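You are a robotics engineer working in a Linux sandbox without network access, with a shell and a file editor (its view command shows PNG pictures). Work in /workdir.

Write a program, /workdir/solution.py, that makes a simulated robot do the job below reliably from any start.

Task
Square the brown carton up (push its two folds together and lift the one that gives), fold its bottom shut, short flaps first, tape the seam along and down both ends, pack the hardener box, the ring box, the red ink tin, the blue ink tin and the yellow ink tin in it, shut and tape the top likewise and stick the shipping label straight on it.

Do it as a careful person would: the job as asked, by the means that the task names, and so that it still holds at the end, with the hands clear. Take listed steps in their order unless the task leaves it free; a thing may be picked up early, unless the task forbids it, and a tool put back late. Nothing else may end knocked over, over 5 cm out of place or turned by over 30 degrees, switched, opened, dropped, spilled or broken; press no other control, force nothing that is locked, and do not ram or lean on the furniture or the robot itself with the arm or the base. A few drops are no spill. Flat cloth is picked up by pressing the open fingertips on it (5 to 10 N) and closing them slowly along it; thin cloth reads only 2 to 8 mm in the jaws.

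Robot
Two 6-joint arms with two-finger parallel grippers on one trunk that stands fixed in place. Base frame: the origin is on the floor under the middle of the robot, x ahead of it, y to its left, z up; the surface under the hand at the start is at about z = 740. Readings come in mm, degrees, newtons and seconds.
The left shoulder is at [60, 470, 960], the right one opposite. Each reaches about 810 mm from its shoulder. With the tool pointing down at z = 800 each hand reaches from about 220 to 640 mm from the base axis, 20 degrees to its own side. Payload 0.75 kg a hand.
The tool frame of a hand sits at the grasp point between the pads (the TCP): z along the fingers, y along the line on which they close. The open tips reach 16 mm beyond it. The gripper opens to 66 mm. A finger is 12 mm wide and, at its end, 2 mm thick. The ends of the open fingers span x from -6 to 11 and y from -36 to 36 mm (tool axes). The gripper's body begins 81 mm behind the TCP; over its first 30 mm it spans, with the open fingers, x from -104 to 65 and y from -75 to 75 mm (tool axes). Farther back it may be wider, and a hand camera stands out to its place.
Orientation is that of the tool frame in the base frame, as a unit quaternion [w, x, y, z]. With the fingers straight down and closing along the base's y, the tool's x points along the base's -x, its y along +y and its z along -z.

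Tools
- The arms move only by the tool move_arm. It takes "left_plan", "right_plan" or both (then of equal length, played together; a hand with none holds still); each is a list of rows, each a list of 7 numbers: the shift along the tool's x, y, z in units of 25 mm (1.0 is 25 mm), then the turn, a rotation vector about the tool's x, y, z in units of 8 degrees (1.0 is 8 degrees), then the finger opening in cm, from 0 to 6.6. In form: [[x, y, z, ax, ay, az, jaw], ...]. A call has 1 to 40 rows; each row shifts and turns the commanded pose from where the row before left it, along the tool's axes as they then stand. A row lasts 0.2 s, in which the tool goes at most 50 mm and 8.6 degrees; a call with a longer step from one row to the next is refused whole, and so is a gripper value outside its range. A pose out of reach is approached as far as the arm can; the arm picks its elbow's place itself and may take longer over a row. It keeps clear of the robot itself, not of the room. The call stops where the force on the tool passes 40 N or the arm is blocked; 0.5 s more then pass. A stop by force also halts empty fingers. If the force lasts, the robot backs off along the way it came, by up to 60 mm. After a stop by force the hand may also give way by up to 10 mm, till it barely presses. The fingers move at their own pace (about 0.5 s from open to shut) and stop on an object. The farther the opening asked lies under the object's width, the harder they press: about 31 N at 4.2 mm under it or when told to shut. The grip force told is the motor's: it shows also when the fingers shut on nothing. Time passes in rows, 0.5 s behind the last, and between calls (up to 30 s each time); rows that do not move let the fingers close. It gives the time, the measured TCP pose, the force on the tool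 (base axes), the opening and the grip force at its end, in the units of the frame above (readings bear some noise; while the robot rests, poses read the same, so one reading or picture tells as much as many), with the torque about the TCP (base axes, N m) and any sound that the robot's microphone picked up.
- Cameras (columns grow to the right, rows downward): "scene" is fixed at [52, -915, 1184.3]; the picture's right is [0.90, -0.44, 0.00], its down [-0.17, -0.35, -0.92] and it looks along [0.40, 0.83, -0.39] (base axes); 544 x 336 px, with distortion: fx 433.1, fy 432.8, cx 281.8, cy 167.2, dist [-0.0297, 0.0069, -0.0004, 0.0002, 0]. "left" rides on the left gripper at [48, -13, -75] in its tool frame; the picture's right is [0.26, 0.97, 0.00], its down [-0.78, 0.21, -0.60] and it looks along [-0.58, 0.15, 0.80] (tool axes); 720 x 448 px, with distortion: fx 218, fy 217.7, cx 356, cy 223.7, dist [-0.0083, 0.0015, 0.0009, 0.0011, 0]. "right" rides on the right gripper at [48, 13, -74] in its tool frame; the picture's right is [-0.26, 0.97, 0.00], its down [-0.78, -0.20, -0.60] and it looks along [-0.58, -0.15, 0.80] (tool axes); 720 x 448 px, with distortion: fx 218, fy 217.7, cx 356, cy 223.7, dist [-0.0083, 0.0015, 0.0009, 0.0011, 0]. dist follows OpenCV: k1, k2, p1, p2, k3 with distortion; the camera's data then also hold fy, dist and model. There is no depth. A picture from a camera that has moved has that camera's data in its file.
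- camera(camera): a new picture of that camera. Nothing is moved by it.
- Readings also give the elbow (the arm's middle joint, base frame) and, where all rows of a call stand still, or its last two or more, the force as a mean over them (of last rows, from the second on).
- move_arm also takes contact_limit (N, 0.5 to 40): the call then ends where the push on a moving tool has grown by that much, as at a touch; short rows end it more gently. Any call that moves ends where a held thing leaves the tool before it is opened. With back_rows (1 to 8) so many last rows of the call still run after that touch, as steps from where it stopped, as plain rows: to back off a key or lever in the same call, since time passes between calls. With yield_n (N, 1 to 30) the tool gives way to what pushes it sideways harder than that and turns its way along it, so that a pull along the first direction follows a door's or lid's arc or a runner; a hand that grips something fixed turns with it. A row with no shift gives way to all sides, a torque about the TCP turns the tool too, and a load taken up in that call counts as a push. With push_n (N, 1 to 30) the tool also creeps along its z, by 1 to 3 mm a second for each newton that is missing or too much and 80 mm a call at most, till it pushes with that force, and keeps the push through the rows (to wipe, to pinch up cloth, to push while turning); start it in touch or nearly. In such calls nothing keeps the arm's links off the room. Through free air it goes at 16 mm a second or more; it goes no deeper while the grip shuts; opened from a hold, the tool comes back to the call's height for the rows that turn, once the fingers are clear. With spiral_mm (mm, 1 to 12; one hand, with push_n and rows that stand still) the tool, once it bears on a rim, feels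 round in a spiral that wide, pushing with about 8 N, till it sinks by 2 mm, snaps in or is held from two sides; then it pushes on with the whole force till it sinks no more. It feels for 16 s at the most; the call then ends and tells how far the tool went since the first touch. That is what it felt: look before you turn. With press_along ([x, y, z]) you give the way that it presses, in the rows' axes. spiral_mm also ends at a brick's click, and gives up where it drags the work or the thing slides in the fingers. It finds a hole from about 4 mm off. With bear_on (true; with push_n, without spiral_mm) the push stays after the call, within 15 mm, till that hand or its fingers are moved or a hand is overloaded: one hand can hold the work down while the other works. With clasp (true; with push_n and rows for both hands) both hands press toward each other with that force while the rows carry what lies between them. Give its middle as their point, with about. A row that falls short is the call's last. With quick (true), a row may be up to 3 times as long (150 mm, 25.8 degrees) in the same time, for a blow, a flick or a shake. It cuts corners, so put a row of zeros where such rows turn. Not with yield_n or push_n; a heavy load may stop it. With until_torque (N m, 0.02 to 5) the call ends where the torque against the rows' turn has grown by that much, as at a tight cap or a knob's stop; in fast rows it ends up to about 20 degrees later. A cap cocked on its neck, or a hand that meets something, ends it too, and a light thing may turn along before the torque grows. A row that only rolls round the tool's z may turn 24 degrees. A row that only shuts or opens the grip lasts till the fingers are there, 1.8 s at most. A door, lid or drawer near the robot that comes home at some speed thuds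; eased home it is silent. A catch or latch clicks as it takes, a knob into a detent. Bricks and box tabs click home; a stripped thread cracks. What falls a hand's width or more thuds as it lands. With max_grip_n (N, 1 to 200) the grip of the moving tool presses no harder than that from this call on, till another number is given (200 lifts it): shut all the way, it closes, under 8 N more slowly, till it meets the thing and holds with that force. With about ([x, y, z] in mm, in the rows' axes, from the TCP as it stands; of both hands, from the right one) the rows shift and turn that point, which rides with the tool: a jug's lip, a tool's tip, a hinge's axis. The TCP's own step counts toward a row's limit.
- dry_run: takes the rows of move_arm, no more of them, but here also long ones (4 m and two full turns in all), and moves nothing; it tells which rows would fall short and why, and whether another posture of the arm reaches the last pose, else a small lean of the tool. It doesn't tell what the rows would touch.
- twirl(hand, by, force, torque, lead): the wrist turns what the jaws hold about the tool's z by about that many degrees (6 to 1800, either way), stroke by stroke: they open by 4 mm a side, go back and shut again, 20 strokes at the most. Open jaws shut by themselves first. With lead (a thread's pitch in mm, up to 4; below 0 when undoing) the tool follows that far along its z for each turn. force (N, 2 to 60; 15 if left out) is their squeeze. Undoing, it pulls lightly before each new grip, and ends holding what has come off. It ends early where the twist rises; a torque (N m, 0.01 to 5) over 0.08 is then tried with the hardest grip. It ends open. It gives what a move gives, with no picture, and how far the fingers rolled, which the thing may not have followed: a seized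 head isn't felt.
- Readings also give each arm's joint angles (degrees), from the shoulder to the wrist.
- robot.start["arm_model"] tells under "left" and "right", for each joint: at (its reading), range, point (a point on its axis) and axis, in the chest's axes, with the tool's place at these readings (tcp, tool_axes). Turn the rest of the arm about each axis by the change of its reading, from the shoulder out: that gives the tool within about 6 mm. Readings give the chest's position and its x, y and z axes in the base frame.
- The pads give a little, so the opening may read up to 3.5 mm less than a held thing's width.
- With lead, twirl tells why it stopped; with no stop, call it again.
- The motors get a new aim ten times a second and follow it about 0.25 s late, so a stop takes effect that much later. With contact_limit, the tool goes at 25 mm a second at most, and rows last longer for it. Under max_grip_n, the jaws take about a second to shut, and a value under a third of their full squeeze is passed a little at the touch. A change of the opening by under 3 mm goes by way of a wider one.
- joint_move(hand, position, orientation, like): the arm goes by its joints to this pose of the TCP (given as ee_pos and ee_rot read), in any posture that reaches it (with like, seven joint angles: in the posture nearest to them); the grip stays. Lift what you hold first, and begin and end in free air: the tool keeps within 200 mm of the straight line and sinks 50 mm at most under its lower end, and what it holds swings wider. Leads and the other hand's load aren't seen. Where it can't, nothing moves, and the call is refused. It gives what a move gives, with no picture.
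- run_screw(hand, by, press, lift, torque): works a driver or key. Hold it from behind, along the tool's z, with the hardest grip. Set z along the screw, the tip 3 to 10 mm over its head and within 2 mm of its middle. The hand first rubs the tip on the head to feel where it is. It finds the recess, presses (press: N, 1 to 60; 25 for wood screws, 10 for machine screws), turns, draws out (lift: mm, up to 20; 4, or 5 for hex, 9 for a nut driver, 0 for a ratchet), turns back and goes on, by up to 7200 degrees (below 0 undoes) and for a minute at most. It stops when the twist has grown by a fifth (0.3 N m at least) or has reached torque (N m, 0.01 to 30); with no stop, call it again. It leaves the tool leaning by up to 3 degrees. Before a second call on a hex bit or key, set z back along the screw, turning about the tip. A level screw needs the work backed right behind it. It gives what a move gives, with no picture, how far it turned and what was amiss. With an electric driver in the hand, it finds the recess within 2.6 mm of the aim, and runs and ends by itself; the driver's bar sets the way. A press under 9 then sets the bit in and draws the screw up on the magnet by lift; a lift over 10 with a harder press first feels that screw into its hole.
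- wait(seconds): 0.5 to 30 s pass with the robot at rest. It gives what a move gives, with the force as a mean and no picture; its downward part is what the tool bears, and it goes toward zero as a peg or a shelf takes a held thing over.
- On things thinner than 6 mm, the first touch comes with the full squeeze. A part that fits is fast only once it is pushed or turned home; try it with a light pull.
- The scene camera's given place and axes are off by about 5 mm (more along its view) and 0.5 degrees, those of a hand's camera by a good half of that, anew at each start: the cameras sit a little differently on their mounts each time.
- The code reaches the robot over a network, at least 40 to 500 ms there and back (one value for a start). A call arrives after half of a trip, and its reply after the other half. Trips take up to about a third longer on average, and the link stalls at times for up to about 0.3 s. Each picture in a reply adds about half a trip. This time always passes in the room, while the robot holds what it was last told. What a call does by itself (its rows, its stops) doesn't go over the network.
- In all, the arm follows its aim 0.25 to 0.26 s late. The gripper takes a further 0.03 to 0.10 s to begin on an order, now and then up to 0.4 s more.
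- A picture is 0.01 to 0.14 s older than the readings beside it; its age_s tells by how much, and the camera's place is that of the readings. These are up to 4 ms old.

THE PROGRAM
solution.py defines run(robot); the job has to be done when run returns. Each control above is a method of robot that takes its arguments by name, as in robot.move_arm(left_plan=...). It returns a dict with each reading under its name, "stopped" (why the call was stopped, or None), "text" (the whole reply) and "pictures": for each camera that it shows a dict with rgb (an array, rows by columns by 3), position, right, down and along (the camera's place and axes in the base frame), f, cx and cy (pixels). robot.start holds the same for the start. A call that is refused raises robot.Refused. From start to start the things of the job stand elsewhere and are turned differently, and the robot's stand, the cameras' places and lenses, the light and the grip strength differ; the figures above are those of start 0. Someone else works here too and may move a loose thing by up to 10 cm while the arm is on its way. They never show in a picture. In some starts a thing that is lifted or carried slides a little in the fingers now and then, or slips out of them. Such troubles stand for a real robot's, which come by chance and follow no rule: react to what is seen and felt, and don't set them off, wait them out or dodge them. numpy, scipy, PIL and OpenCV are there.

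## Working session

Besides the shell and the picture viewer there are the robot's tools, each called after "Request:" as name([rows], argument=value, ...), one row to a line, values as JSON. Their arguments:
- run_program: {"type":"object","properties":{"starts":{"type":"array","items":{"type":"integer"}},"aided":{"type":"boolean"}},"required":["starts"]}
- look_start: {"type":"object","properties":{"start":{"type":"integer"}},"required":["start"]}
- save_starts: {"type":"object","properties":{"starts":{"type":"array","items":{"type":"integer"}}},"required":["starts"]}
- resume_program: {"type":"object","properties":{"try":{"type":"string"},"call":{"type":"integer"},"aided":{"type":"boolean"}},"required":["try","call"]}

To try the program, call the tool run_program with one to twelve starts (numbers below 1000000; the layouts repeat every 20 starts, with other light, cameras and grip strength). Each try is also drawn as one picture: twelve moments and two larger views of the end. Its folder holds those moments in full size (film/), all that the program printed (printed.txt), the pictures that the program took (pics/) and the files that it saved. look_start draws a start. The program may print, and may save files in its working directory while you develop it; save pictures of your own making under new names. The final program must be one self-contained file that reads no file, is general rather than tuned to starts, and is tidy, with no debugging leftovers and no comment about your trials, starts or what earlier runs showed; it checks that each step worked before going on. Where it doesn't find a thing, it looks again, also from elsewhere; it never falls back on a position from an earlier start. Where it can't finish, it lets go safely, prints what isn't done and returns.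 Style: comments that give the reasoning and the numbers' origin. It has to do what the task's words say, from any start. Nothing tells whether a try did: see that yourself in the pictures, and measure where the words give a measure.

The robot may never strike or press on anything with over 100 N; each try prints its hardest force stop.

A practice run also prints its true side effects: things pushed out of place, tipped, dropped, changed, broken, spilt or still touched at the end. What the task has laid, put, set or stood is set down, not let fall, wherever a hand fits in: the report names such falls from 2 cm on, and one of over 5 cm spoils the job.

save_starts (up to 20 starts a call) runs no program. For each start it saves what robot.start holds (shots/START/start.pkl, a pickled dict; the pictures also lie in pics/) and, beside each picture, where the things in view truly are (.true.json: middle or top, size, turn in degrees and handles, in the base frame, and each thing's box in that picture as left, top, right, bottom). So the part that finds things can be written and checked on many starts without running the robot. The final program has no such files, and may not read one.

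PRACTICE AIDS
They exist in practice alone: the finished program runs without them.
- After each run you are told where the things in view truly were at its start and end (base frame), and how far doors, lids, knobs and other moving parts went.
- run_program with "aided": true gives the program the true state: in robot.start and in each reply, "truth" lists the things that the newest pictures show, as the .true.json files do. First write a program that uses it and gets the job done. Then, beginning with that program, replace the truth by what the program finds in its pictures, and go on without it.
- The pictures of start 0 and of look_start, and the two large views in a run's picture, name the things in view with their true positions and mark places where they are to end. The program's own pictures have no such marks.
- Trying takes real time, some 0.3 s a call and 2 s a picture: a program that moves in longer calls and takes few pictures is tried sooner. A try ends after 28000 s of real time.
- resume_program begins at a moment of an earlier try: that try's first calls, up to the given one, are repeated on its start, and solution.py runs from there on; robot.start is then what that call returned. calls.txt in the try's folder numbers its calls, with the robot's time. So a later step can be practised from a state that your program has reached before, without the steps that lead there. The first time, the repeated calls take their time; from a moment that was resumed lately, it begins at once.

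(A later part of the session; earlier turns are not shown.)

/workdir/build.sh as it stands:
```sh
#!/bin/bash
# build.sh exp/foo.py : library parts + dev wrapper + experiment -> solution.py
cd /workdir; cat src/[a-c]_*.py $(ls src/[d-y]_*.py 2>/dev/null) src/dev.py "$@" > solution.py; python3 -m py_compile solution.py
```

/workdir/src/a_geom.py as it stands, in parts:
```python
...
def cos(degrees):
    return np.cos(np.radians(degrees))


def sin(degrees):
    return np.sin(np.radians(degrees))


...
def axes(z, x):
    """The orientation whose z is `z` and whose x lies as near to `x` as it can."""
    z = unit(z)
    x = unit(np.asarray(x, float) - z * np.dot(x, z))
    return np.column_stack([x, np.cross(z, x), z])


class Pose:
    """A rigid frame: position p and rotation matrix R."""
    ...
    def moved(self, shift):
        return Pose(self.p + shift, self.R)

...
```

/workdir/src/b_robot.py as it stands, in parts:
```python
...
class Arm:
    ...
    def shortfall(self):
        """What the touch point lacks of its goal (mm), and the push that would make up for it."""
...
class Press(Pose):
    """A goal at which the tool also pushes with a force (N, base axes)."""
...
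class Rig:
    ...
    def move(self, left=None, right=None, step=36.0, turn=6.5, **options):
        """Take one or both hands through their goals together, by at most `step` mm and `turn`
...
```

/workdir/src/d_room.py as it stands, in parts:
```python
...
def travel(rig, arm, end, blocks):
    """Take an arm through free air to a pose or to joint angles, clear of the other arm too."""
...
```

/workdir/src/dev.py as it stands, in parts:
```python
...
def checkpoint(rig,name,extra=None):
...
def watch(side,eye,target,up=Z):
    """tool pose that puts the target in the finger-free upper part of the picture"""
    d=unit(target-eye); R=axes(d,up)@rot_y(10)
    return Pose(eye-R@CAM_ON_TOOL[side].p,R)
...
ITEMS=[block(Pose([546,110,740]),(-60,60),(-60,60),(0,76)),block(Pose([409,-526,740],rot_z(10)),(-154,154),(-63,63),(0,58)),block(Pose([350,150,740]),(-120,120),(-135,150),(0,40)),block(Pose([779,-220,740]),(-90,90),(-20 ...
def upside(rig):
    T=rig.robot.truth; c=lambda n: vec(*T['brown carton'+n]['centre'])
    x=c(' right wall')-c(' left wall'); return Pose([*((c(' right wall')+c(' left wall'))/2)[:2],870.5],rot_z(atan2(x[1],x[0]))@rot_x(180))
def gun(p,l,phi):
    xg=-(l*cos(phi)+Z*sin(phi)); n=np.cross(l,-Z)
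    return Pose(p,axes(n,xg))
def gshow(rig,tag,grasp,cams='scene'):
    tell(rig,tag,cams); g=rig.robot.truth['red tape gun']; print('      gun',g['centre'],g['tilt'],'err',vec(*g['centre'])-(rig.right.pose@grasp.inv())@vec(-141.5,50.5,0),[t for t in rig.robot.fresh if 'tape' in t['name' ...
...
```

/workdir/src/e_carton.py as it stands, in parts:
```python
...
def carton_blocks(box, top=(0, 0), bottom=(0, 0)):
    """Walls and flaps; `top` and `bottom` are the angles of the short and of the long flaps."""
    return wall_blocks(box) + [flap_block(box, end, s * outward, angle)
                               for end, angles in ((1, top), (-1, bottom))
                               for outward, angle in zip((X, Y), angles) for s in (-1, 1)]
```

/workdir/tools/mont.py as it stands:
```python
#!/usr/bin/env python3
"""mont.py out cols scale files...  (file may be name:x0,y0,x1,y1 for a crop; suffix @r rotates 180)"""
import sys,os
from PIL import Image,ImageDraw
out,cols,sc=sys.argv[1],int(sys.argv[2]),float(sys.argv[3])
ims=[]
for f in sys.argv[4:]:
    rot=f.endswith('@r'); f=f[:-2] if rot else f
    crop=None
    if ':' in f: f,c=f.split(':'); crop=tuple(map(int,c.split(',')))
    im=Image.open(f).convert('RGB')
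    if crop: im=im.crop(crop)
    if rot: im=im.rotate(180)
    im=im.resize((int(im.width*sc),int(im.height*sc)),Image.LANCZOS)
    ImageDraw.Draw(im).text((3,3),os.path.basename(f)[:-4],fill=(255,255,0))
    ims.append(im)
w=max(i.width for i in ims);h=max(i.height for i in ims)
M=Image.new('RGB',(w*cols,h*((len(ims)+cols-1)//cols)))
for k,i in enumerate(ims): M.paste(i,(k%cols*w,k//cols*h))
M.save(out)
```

Request:
resume_program(try="035_start4", call=221, aided=true)

```text
start 4: the program ran to its end; ended at 313 s after 24 calls; force stops 0; side effects: sp carton back bottom is still touched; sp carton front bottom is still touched; sp gun is still touched; picture: runs/036_start4/film.png
truly, at the start (base frame, mm): brown carton middle [380.0, -120.0, 742.0], turned -90.0 degrees; hardener box middle [410.0, 270.0, 756.0], turned -79.0 degrees; brown carton inside top [335.0, -120.0, 823.0], turned -90.0 degrees; ring box middle [417.0, 52.0, 752.0], turned -160.0 degrees; ink tin middle [311.0, 64.0, 760.0], turned -128.0 degrees; ink tin middle [278.0, 140.0, 760.0], turned -2.0 degrees; ink tin middle [495.0, 233.0, 760.0], turned 157.0 degrees; shipping label middle [520.0, 110.0, 815.0], turned -90.0 degrees; brown carton left bottom flap middle [293.0, -90.0, 748.0], turned to 0.0 degrees (shut 90.0, open 0.0); brown carton left wall middle [380.0, -90.0, 748.0], turned to 2.0 degrees (shut 90.0, open 0.0); brown carton front bottom flap middle [289.0, -120.0, 742.0], turned to 0.0 degrees (shut 90.0, open 0.0); brown carton left top flap middle [467.0, -90.0, 748.0], turned to 0.0 degrees (shut 90.0, open 0.0); brown carton back bottom flap middle [289.0, -280.0, 751.0], turned to 0.0 degrees (shut 90.0, open 0.0); brown carton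 front top flap middle [471.0, -120.0, 742.0], turned to 0.0 degrees (shut 90.0, open 0.0); brown carton back wall middle [380.0, -280.0, 751.0], turned to 178.0 degrees (shut 90.0, open 0.0); brown carton right bottom flap middle [293.0, -310.0, 745.0], turned to -0.0 degrees (shut 90.0, open 0.0)
truly, at the end (base frame, mm): brown carton middle [289.0, -164.0, 871.0], turned -74.0 degrees; hardener box middle [410.0, 270.0, 756.0], turned -79.0 degrees; brown carton inside top [368.0, -142.0, 916.0], turned -74.0 degrees; ring box middle [416.0, 54.0, 752.0], turned -161.0 degrees; ink tin middle [315.0, 79.0, 760.0], turned -163.0 degrees; ink tin middle [278.0, 140.0, 760.0], turned -2.0 degrees; shipping label middle [520.0, 110.0, 815.0], turned -90.0 degrees; brown carton left bottom flap middle [349.0, -72.0, 915.0], turned to 94.1 degrees (shut 90.0, open 0.0); brown carton left wall middle [338.0, -33.0, 871.0], turned to 90.5 degrees (shut 90.0, open 0.0); brown carton front bottom flap middle [328.0, -153.0, 922.0], turned to 90.4 degrees (shut 90.0, open 0.0); brown carton back bottom flap middle [407.0, -129.0, 922.0], turned to 90.5 degrees (shut 90.0, open 0.0); red tape gun middle [420.0, -335.0, 1082.0], turned 110.0 degrees; brown carton back wall middle [446.0, -119.0, 871.0], turned to 89.5 degrees (shut 90.0, open 0.0); brown carton right bottom flap middle [386.0, -210.0, 916.0], turned to 92.7 degrees (shut 90.0, open 0.0); brown carton back top flap middle [444.0, -119.0, 780.0], turned to 3.0 degrees (shut 90.0, open 0.0); brown carton front top flap middle [289.0, -164.0, 780.0], turned to -0.4 degrees (shut 90.0, open 0.0)
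truly, parts that move: brown carton left bottom flap turns from 90 (shut) to 0 (open) degrees: 0 at the start, 0 to 94.2 on the way, 94.1 at the end; brown carton left wall turns from 90 (shut) to 0 (open) degrees: 2 at the start, 2 to 90.6 on the way, 90.5 at the end; brown carton front bottom flap turns from 90 (shut) to 0 (open) degrees: 0 at the start, 0 to 90.4 on the way, 90.4 at the end; brown carton left top flap turns from 90 (shut) to 0 (open) degrees: 0 at the start, 0 to 0 on the way, 0 at the end; brown carton back bottom flap turns from 90 (shut) to 0 (open) degrees: 0 at the start, 0 to 90.5 on the way, 90.5 at the end; brown carton front top flap turns from 90 (shut) to 0 (open) degrees: 0 at the start, -0.4 to 1.4 on the way, -0.4 at the end; brown carton back wall turns from 90 (shut) to 0 (open) degrees: 178 at the start, 89.4 to 178 on the way, 89.5 at the end; brown carton right bottom flap turns from 90 (shut) to 0 (open) degrees: -0 at the start, -0 to 92.7 on the way, 92.7 at the end
[227] F3: L err[2.7 1.  1.5] F[-2.  3. 23.] w65 R err[0.3 1.3 1. ] F[ 2. -2. -8.] w22 | C[289, -164, 871] y-74 t90 W 90/90? B 94 93 90 90 T 0? -0? -0? 3
      gun [420.0, -333.0, 990.0] 89 err [-0.7 -0.6  0.7] []
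      lack (array([-0.2, -1.8, -1.1]), array([-0.1, -0.4, -0.3]))
[231] F6: L err[2.5 1.3 1.8] F[-2.  3. 22.] w65 R err[-1.5  3.4  1. ] F[ 2. -4. -7.] w22 | C[289, -164, 871] y-74 t90 W 90/90? B 94 93 90 90 T 0? -0? -0? 3
      gun [419.0, -332.0, 1006.0] 89 err [ 0.3 -2.1  1.6] []
      lack (array([ 1.6, -4.9, -1.5]), array([ 0.4, -1. , -0.4]))
[232] heard rip
[234] heard rip
[235] F9: L err[2.5 0.9 2.1] F[-2.  4. 22.] w65 R err[-3.6  8.3  0.7] F[ 2. -5. -8.] w22 | C[289, -164, 871] y-74 t90 W 90/90? B 94 93 90 90 T 0? -0? -0? 3
      gun [417.0, -328.0, 1020.0] 89 err [ 0.6 -4.   1. ] []
      lack (array([  4.5, -12.6,  -2.3]), array([ 0.7, -2.7, -0.1]))
[239] F12: L err[2.5 0.9 2.1] F[-2.  4. 22.] w65 R err[-5.8 11.7  1.5] F[ 2. -6. -8.] w23 | C[289, -164, 871] y-74 t90 W 90/90? B 94 93 90 90 T 0? -0? -0? 3
      gun [415.0, -326.0, 1036.0] 89 err [ 1.3 -6.1  1.2] []
      lack (array([  7.1, -18.2,  -3.9]), array([ 1.3, -3.8, -0.5]))
CHECKPOINT wall call 240 t=308.9
[242] up: L err[2.5 0.9 2.1] F[-2.  3. 21.] w65 R err[-5.2  8.9  5.2] F[-3. -1. -6.] w22 | C[289, -164, 871] y-74 t90 W 90/90? B 94 93 90 90 T 0? -0? -0? 3
      gun [416.0, -327.0, 1059.0] 90 err [ 0.8 -3.9  0.6] []
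      lack (array([  5.4, -14.2,  -7. ]), array([ 1.4, -2.5, -2.2]))
[244] free: L err[2.7 0.7 2.2] F[-1.  3. 21.] w65 R err[-0.2  1.3 -0.8] F[-3. -2. -6.] w22 | C[289, -164, 871] y-74 t90 W 90/90? B 94 93 90 90 T 0? -0? -0? 3
      gun [420.0, -335.0, 1082.0] 89 err [-0.4 -2.2 -0.5] []
      lack (array([ 0. , -0.5,  1.1]), array([-0.2, -0.3,  0.6]))
CHECKPOINT free call 245 t=312.9
```

```bash
cd /workdir && tools/mont.py tmp/m.png 3 3.5 runs/036_start4/c{227,231,235,239,242,244}_scene.png:250,110,390,230
```

```text
(no output)
```

View /workdir/tmp/m.png

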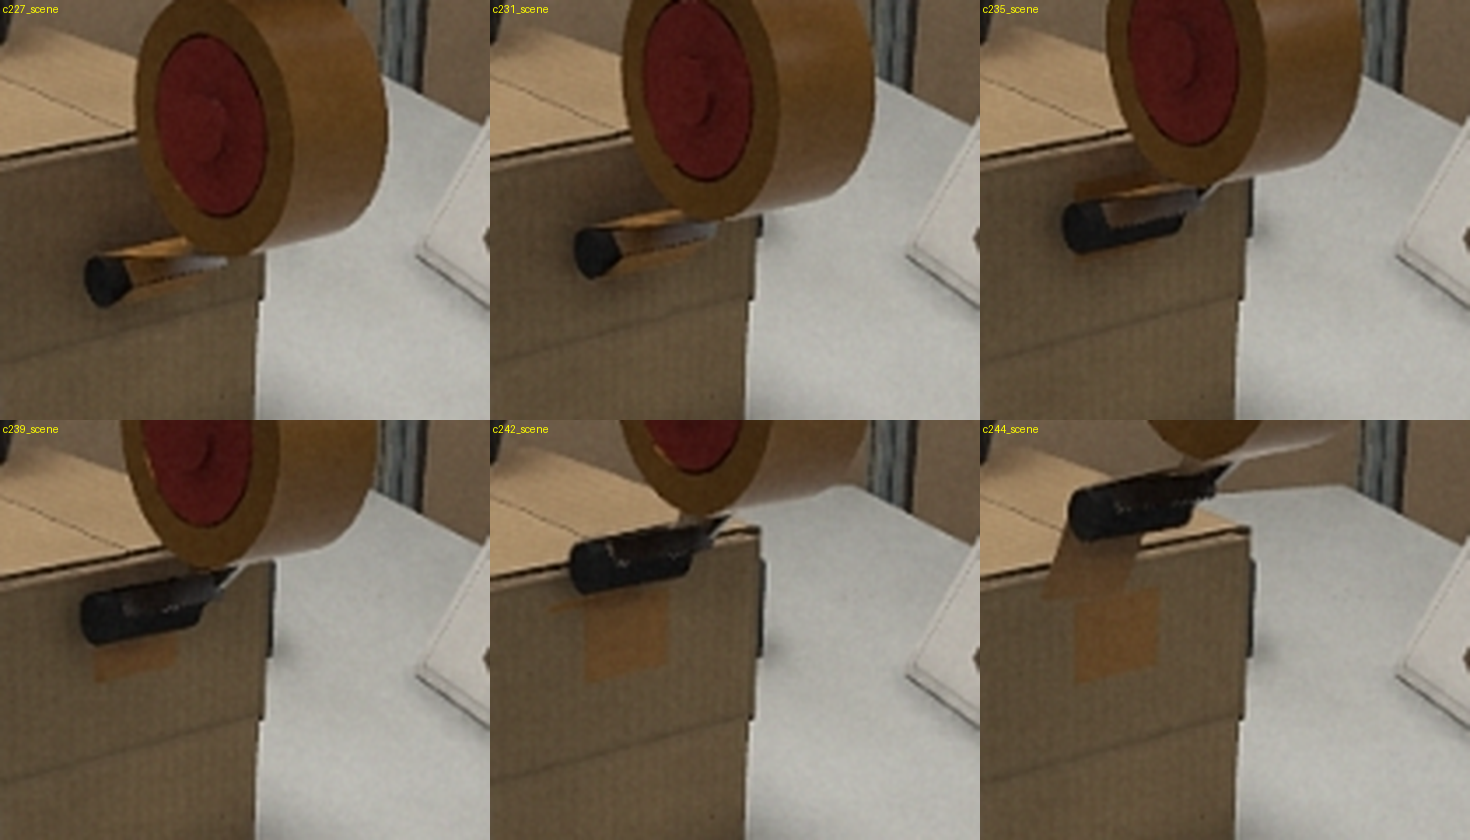

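```bash
cd /workdir; cat > exp/e27.py <<'EOF'

RESUME='036_start4/ck_free.pkl'
def main(rig,st):
    L,R=rig.left,rig.right
    B=upside(rig); u=B.R[:,0]; l=-u; E=B.p+u*113.75+Z*52.3
    tau=58; grasp=Pose([-208.7,33.5,-13.5],axes(-Z*cos(tau)+X*sin(tau),X))
    def G(s,z,phi): return gun(E+l*s+Z*z,l,phi)@grasp
    rig.move(right=[G(8,22,100),G(8,13,100),Press(G(8,12,100),-7*Z)],step=6); gshow(rig,'top',grasp); print('      lack',R.shortfall())
    for s,F in ((40,7),(70,5),(100,3)):
        rig.move(right=[Press(R.goal,-F*Z),Press(G(s,12,100),-F*Z)],step=6); gshow(rig,f's{s}',grasp); print('      lack',R.shortfall())
    P=L.goal; rig.move(left=[P,P.moved(Z*40)],step=8); gshow(rig,'left off',grasp,'scene left')
    rig.move(left=P.moved(Z*60+l*150)); travel(rig,L,watch('left',B.p+l*300+Z*130+X*130,B.p+l*110+Z*40),ITEMS+carton_blocks(B,bottom=(90,90)))
    checkpoint(rig,'half')
    rig.move(right=[Press(R.goal,-7*Z),Press(G(218,12,100),-7*Z)],step=8); gshow(rig,'end',grasp,'scene left'); print('      lack',R.shortfall())
    checkpoint(rig,'end')
    rig.move(right=[G(220,14,100),G(285,14,100)],step=8); gshow(rig,'out',grasp,'scene left')
    for s,z,phi in ((285,-10,100),(283,-25,100),(280,-36,100)):
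        rig.move(right=G(s,z,phi),step=8); gshow(rig,f'{z}',grasp,'left'); print('      lack',R.shortfall())
    checkpoint(rig,'low')
    rig.move(right=[G(300,-25,105),G(300,30,105)],step=8); gshow(rig,'away',grasp,'scene left')
EOF
./build.sh exp/e27.py && tools/mock.py | tail -3
```

```text
CHECKPOINT low call 257 t=29.2
      gun [420.0, -335.0, 1082.0] 89 err [  74.7 -295.3   -4.9] []
mock: robot time 32 s, cpu 0.1 s
```

Request:
resume_program(try="036_start4", call=245, aided=true)

```text
start 4: the program ran to its end; ended at 347 s after 30 calls; force stops 0; side effects: sp gun is still touched; picture: runs/037_start4/film.png
truly, at the start (base frame, mm): brown carton middle [380.0, -120.0, 742.0], turned -90.0 degrees; hardener box middle [410.0, 270.0, 756.0], turned -79.0 degrees; brown carton inside top [335.0, -120.0, 823.0], turned -90.0 degrees; ring box middle [417.0, 52.0, 752.0], turned -160.0 degrees; ink tin middle [311.0, 64.0, 760.0], turned -128.0 degrees; ink tin middle [278.0, 140.0, 760.0], turned -2.0 degrees; ink tin middle [495.0, 233.0, 760.0], turned 157.0 degrees; shipping label middle [520.0, 110.0, 815.0], turned -90.0 degrees; brown carton left bottom flap middle [293.0, -90.0, 748.0], turned to 0.0 degrees (shut 90.0, open 0.0); brown carton left wall middle [380.0, -90.0, 748.0], turned to 2.0 degrees (shut 90.0, open 0.0); brown carton front bottom flap middle [289.0, -120.0, 742.0], turned to 0.0 degrees (shut 90.0, open 0.0); brown carton left top flap middle [467.0, -90.0, 748.0], turned to 0.0 degrees (shut 90.0, open 0.0); brown carton back bottom flap middle [289.0, -280.0, 751.0], turned to 0.0 degrees (shut 90.0, open 0.0); brown carton front top flap middle [471.0, -120.0, 742.0], turned to 0.0 degrees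 (shut 90.0, open 0.0); brown carton back wall middle [380.0, -280.0, 751.0], turned to 178.0 degrees (shut 90.0, open 0.0); brown carton right bottom flap middle [293.0, -310.0, 745.0], turned to -0.0 degrees (shut 90.0, open 0.0)
truly, at the end (base frame, mm): brown carton middle [288.0, -164.0, 871.0], turned -74.0 degrees; hardener box middle [410.0, 270.0, 756.0], turned -79.0 degrees; brown carton inside top [367.0, -142.0, 916.0], turned -74.0 degrees; ring box middle [416.0, 54.0, 752.0], turned -161.0 degrees; ink tin middle [315.0, 79.0, 760.0], turned -163.0 degrees; ink tin middle [278.0, 140.0, 760.0], turned -2.0 degrees; ink tin middle [495.0, 233.0, 760.0], turned 157.0 degrees; shipping label middle [520.0, 110.0, 815.0], turned -90.0 degrees; red tape gun middle [339.0, -40.0, 1080.0], turned 105.0 degrees; brown carton left wall middle [337.0, -34.0, 871.0], turned to 90.5 degrees (shut 90.0, open 0.0); brown carton left bottom flap middle [348.0, -73.0, 915.0], turned to 94.2 degrees (shut 90.0, open 0.0); brown carton left top flap middle [337.0, -34.0, 784.0], turned to 0.0 degrees (shut 90.0, open 0.0); brown carton back bottom flap middle [406.0, -130.0, 922.0], turned to 90.4 degrees (shut 90.0, open 0.0); label feeder middle [546.0, 110.0, 777.0], turned -90.0 degrees; brown carton back wall middle [445.0, -119.0, 871.0], turned to 89.5 degrees (shut 90.0, open 0.0); brown carton front bottom flap middle [327.0, -153.0, 922.0], turned to 90.4 degrees (shut 90.0, open 0.0)
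truly, parts that move: brown carton left bottom flap turns from 90 (shut) to 0 (open) degrees: 0 at the start, 0 to 94.2 on the way, 94.2 at the end; brown carton left wall turns from 90 (shut) to 0 (open) degrees: 2 at the start, 2 to 90.5 on the way, 90.5 at the end; brown carton front bottom flap turns from 90 (shut) to 0 (open) degrees: 0 at the start, 0 to 90.5 on the way, 90.4 at the end; brown carton left top flap turns from 90 (shut) to 0 (open) degrees: 0 at the start, 0 to 0 on the way, 0 at the end; brown carton back bottom flap turns from 90 (shut) to 0 (open) degrees: 0 at the start, 0 to 90.5 on the way, 90.4 at the end; brown carton front top flap turns from 90 (shut) to 0 (open) degrees: 0 at the start, -0.4 to 0 on the way, -0.2 at the end; brown carton back wall turns from 90 (shut) to 0 (open) degrees: 178 at the start, 89.4 to 178 on the way, 89.5 at the end; brown carton right bottom flap turns from 90 (shut) to 0 (open) degrees: -0 at the start, -0 to 93.2 on the way, 91.8 at the end
r[2.7 0.7 2.2] F[-2.  4. 22.] w65 R err[ 17.  -27.5   6.2] F[  1. -12.   2.] w24 | C[289, -164, 871] y-74 t90 W 90/90 B 94 93 90 90 T 0 -0 -0 3?
      gun [419.0, -295.0, 1074.0] 88 err [-1.3 -8.6  2.3] []
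      lack (array([-30. ,  39.7,  -1.2]), array([-7. ,  6.9, -0.6]))
[252] heard snap, rip
[253] s100: L err[2.7 0.7 2.2] F[-2.  4. 21.] w65 R err[ 1.9 -0.7  2.7] F[-2. -3. -3.] w22 | C[289, -164, 871] y-74 t90 W 90/90 B 94 93 90 90 T 0 -0 -0 3?
      gun [393.0, -227.0, 1067.0] 90 err [-1.5 -0.2 -0.9] []
      lack (array([-5. ,  1.3, -2. ]), array([-1.3, -0. , -0.4]))
[256] left off: L err[ 1.7  1.4 -3.3] F[-1. -0. -3.] w66 R err[ 1.8 -0.2  2.5] F[-2. -2. -3.] w22 | C[289, -164, 871] y-74 t90 W 90/90 B 94 93 90 90 T 0? -0 -0 3?
      gun [393.0, -226.0, 1067.0] 90 err [-1.4  0.4 -0.7] []
CHECKPOINT half call 258 t=331.6
[259] heard rip, rip, rip
[261] end: L err[ 1.7 -1.3  2.6] F[-3.  1.  1.] w66 R err[2.2 0.8 1.6] F[-2. -5.  0.] w22 | C[288, -164, 872] y-74 t90 W 90/90? B 94 92 90 90 T 0 -0? -0? 3
      gun [362.0, -110.0, 1066.0] 90 err [-1.6  1.8 -0.8] []
      lack (array([-6.1,  0.6, -0.6]), array([-1.5, -0.5,  0.2]))
CHECKPOINT end call 262 t=336.6
[265] out: L err[ 2.1 -0.8  3.1] F[-4.  2.  1.] w66 R err[-1.3  1.9  4.5] F[-3. -5. -8.] w22 | C[288, -164, 871] y-74 t90 W 90/90? B 94 92 90 90 T 0 -0? -0? 2
      gun [341.0, -44.0, 1071.0] 90 err [-1.   1.5 -0.7] []
[267] -10: L err[ 2.1 -0.8  3.1] F[-4.  2.  0.] w66 R err[-0.2  3.8  0.4] F[ 4.  8. -0.] w22 | C[288, -164, 871] y-74 t90 W 90/90? B 94 92 90 90 T 0 -0? -0? 2
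      gun [342.0, -43.0, 1044.0] 90 err [-0.9  0.9  0.3] []
      lack (array([-3.4, -3.5,  0.2]), array([-1.2, -1.7,  0.8]))
[269] -25: L err[ 2.5 -1.   3.5] F[-3.  1.  1.] w66 R err[-1.7  4.6 -0.7] F[ 4.  7. -2.] w22 | C[288, -164, 871] y-74 t90 W 90/90? B 94 92 90 90 T 0 -0? -0? 2
      gun [340.0, -44.0, 1027.0] 90 err [-1.8  1.2 -0.6] []
      lack (array([-1.3, -3.8,  1.4]), array([-0.9, -1.7,  1.1]))
[271] -36: L err[ 2.5 -1.   3.5] F[-4.  1.  1.] w66 R err[-2.7  5.3  4.3] F[3. 7. 0.] w22 | C[288, -164, 871] y-74 t90 W 90/90? B 94 92 90 90 T 0 -0? -0? 2
      gun [341.0, -45.0, 1021.0] 90 err [-1.   1.6 -0.4] []
      lack (array([-1.1, -6.7, -4.2]), array([-0.8, -1.9, -0.4]))
CHECKPOINT low call 272 t=344.1
[275] away: L err[ 2.8 -1.1  3.1] F[-3.  1.  1.] w66 R err[-1.2  2.1  4.1] F[-4. -5. -8.] w22 | C[288, -164, 871] y-74 t90 W 90/90? B 94 92 90 90 T 0 -0? -0? 2
      gun [339.0, -40.0, 1080.0] 90 err [-2.2  1.5 -0.3] []
```

```bash
cd /workdir && head -9 runs/037_start4/printed.txt | cut -c1-150; tools/mont.py tmp/m.png 4 2.6 runs/037_start4/c{247,249,251,253,260,264,274}_scene.png:190,80,360,220; tools/mont.py tmp/m2.png 3 1.2 runs/037_start4/c{261,265,267,269,271,275}_left.png:150,0,600,300
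```

```text
[247] top: L err[2.7 0.7 2.2] F[-2.  3. 21.] w65 R err[ 1.5 -3.4 -1.4] F[ 2. -0.  2.] w22 | C[289, -164, 871] y-74 t90 W 90/90 B 94 93 90 90 T 0 -0 -0
      gun [417.0, -321.0, 1063.0] 89 err [-1.1 -1.7 -1.1] []
      lack (array([-2. ,  7.4,  2.7]), array([-0.3,  1.5,  0.7]))
[249] s40: L err[2.7 0.7 2.2] F[-2.  4. 21.] w65 R err[ 10.5 -18.3   2. ] F[-1. -8.  2.] w22 | C[289, -164, 871] y-74 t90 W 90/90 B 94 93 90 90 T 0 -0
      gun [419.0, -310.0, 1068.0] 89 err [-1.2 -5.   0.5] []
      lack (array([-17.7,  27. ,   1.5]), array([-4.2,  4.9,  0.2]))
[251] s70: L err[2.7 0.7 2.2] F[-2.  4. 22.] w65 R err[ 17.  -27.5   6.2] F[  1. -12.   2.] w24 | C[289, -164, 871] y-74 t90 W 90/90 B 94 93 90 90 T 0
      gun [419.0, -295.0, 1074.0] 88 err [-1.3 -8.6  2.3] []
      lack (array([-30. ,  39.7,  -1.2]), array([-7. ,  6.9, -0.6]))
```

View /workdir/tmp/m.png

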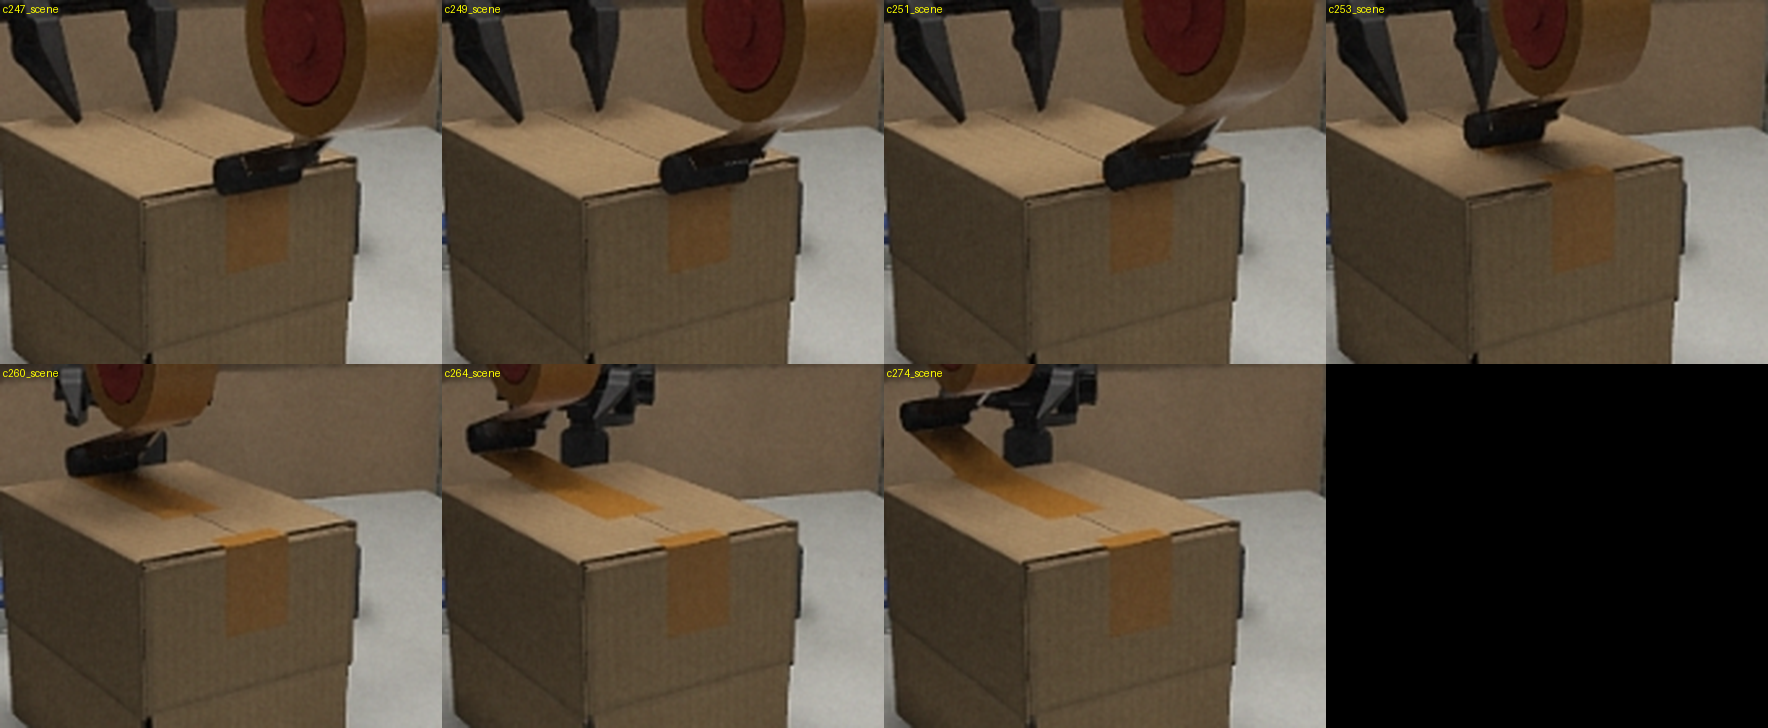

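View /workdir/tmp/m2.png

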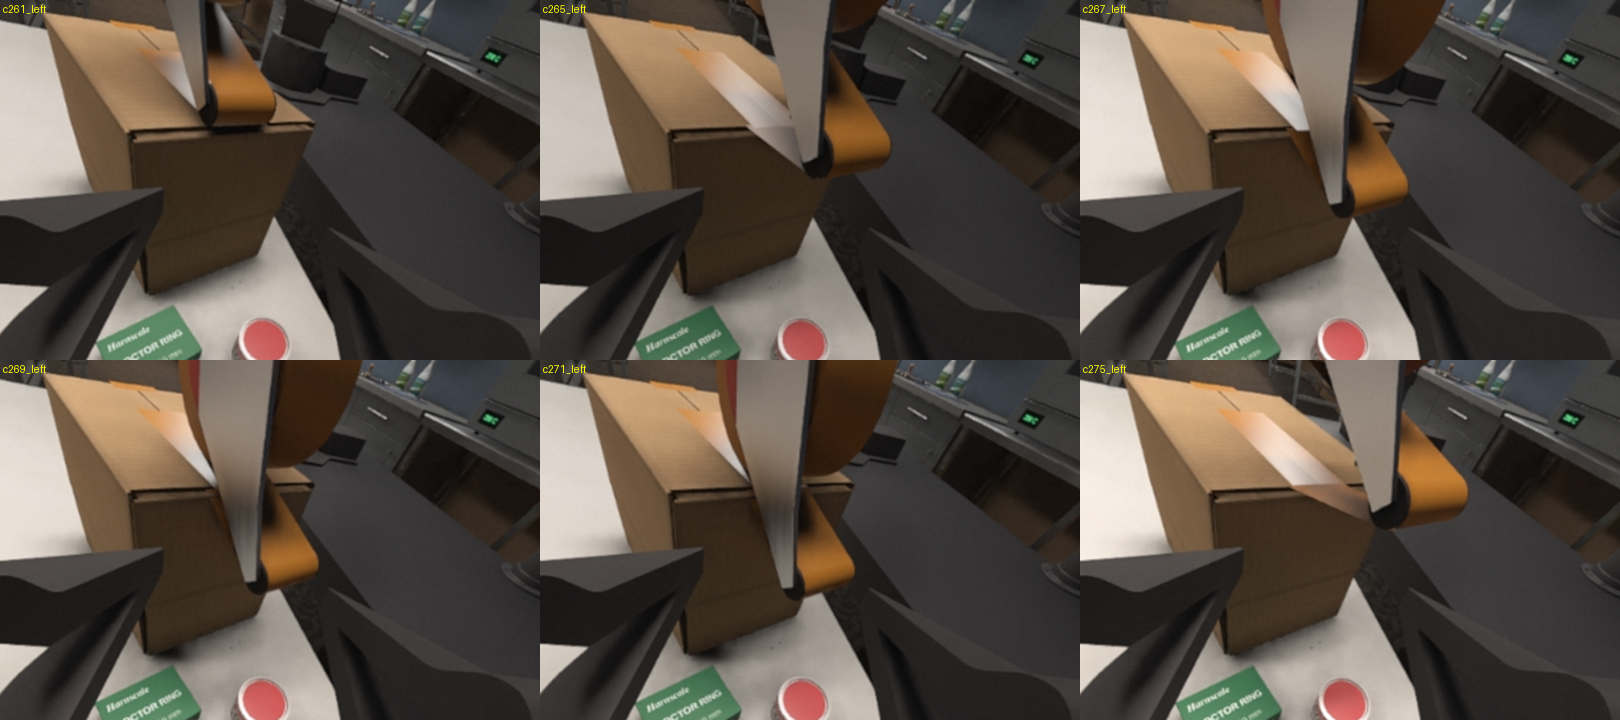

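```bash
cd /workdir; cat > exp/e28.py <<'EOF'

RESUME='037_start4/ck_end.pkl'
def main(rig,st):
    L,R=rig.left,rig.right
    B=upside(rig); u=B.R[:,0]; l=-u; E=B.p+u*113.75+Z*52.3
    tau=58; grasp=Pose([-208.7,33.5,-13.5],axes(-Z*cos(tau)+X*sin(tau),X))
    def G(s,z,phi): return gun(E+l*(227.5+s)+Z*z,l,phi)@grasp
    travel(rig,L,watch('left',B.p+l*190+Z*40+B.R[:,1]*190,B.p+l*130+Z*20),ITEMS+carton_blocks(B,bottom=(90,90)))
    rig.move(right=[G(-8,14,100),G(35,14,90),G(45,-45,80)],step=8); gshow(rig,'out',grasp,'left')
    checkpoint(rig,'out')
    for s in (36,30,24,18,12):
        rig.move(right=G(s,-45,80),step=3); gshow(rig,f'{s}',grasp,'left')
    checkpoint(rig,'low')
    rig.move(right=[G(50,-45,80),G(50,20,80)],step=8); gshow(rig,'away',grasp,'scene left')
EOF
./build.sh exp/e28.py && tools/mock.py | tail -3
```

```text
sol.Trouble: the right arm does not reach [ 330.   -7. 1139.] ([ 71.  44.  11. -33. 111.  37.])

mock: robot time 21 s, cpu 0.1 s
```

```bash
cd /workdir; ls; wc -l src/*.py exp/*.py tools/*.py
```

```text
__pycache__
build.sh
exp
pics
runs
shots
solution.py
src
start0
tmp
tools
  170 src/a_geom.py
  236 src/b_robot.py
   53 src/c_view.py
  151 src/d_room.py
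  113 src/dev.py
   41 src/e_carton.py
   28 exp/e1.py
   12 exp/e10.py
   22 exp/e11.py
   16 exp/e12.py
   18 exp/e13.py
   39 exp/e14.py
   39 exp/e15.py
    8 exp/e16.py
    9 exp/e17.py
   18 exp/e18.py
   33 exp/e19.py
   39 exp/e2.py
   19 exp/e20.py
   17 exp/e21.py
   42 exp/e22.py
   41 exp/e23.py
   18 exp/e24.py
   27 exp/e25.py
   15 exp/e26.py
   20 exp/e27.py
   14 exp/e28.py
   21 exp/e3.py
   25 exp/e4.py
   29 exp/e5.py
   16 exp/e6.py
   21 exp/e7.py
   28 exp/e8.py
   23 exp/e9.py
   21 tools/lib.py
   31 tools/mock.py
   20 tools/mont.py
 1493 total
```

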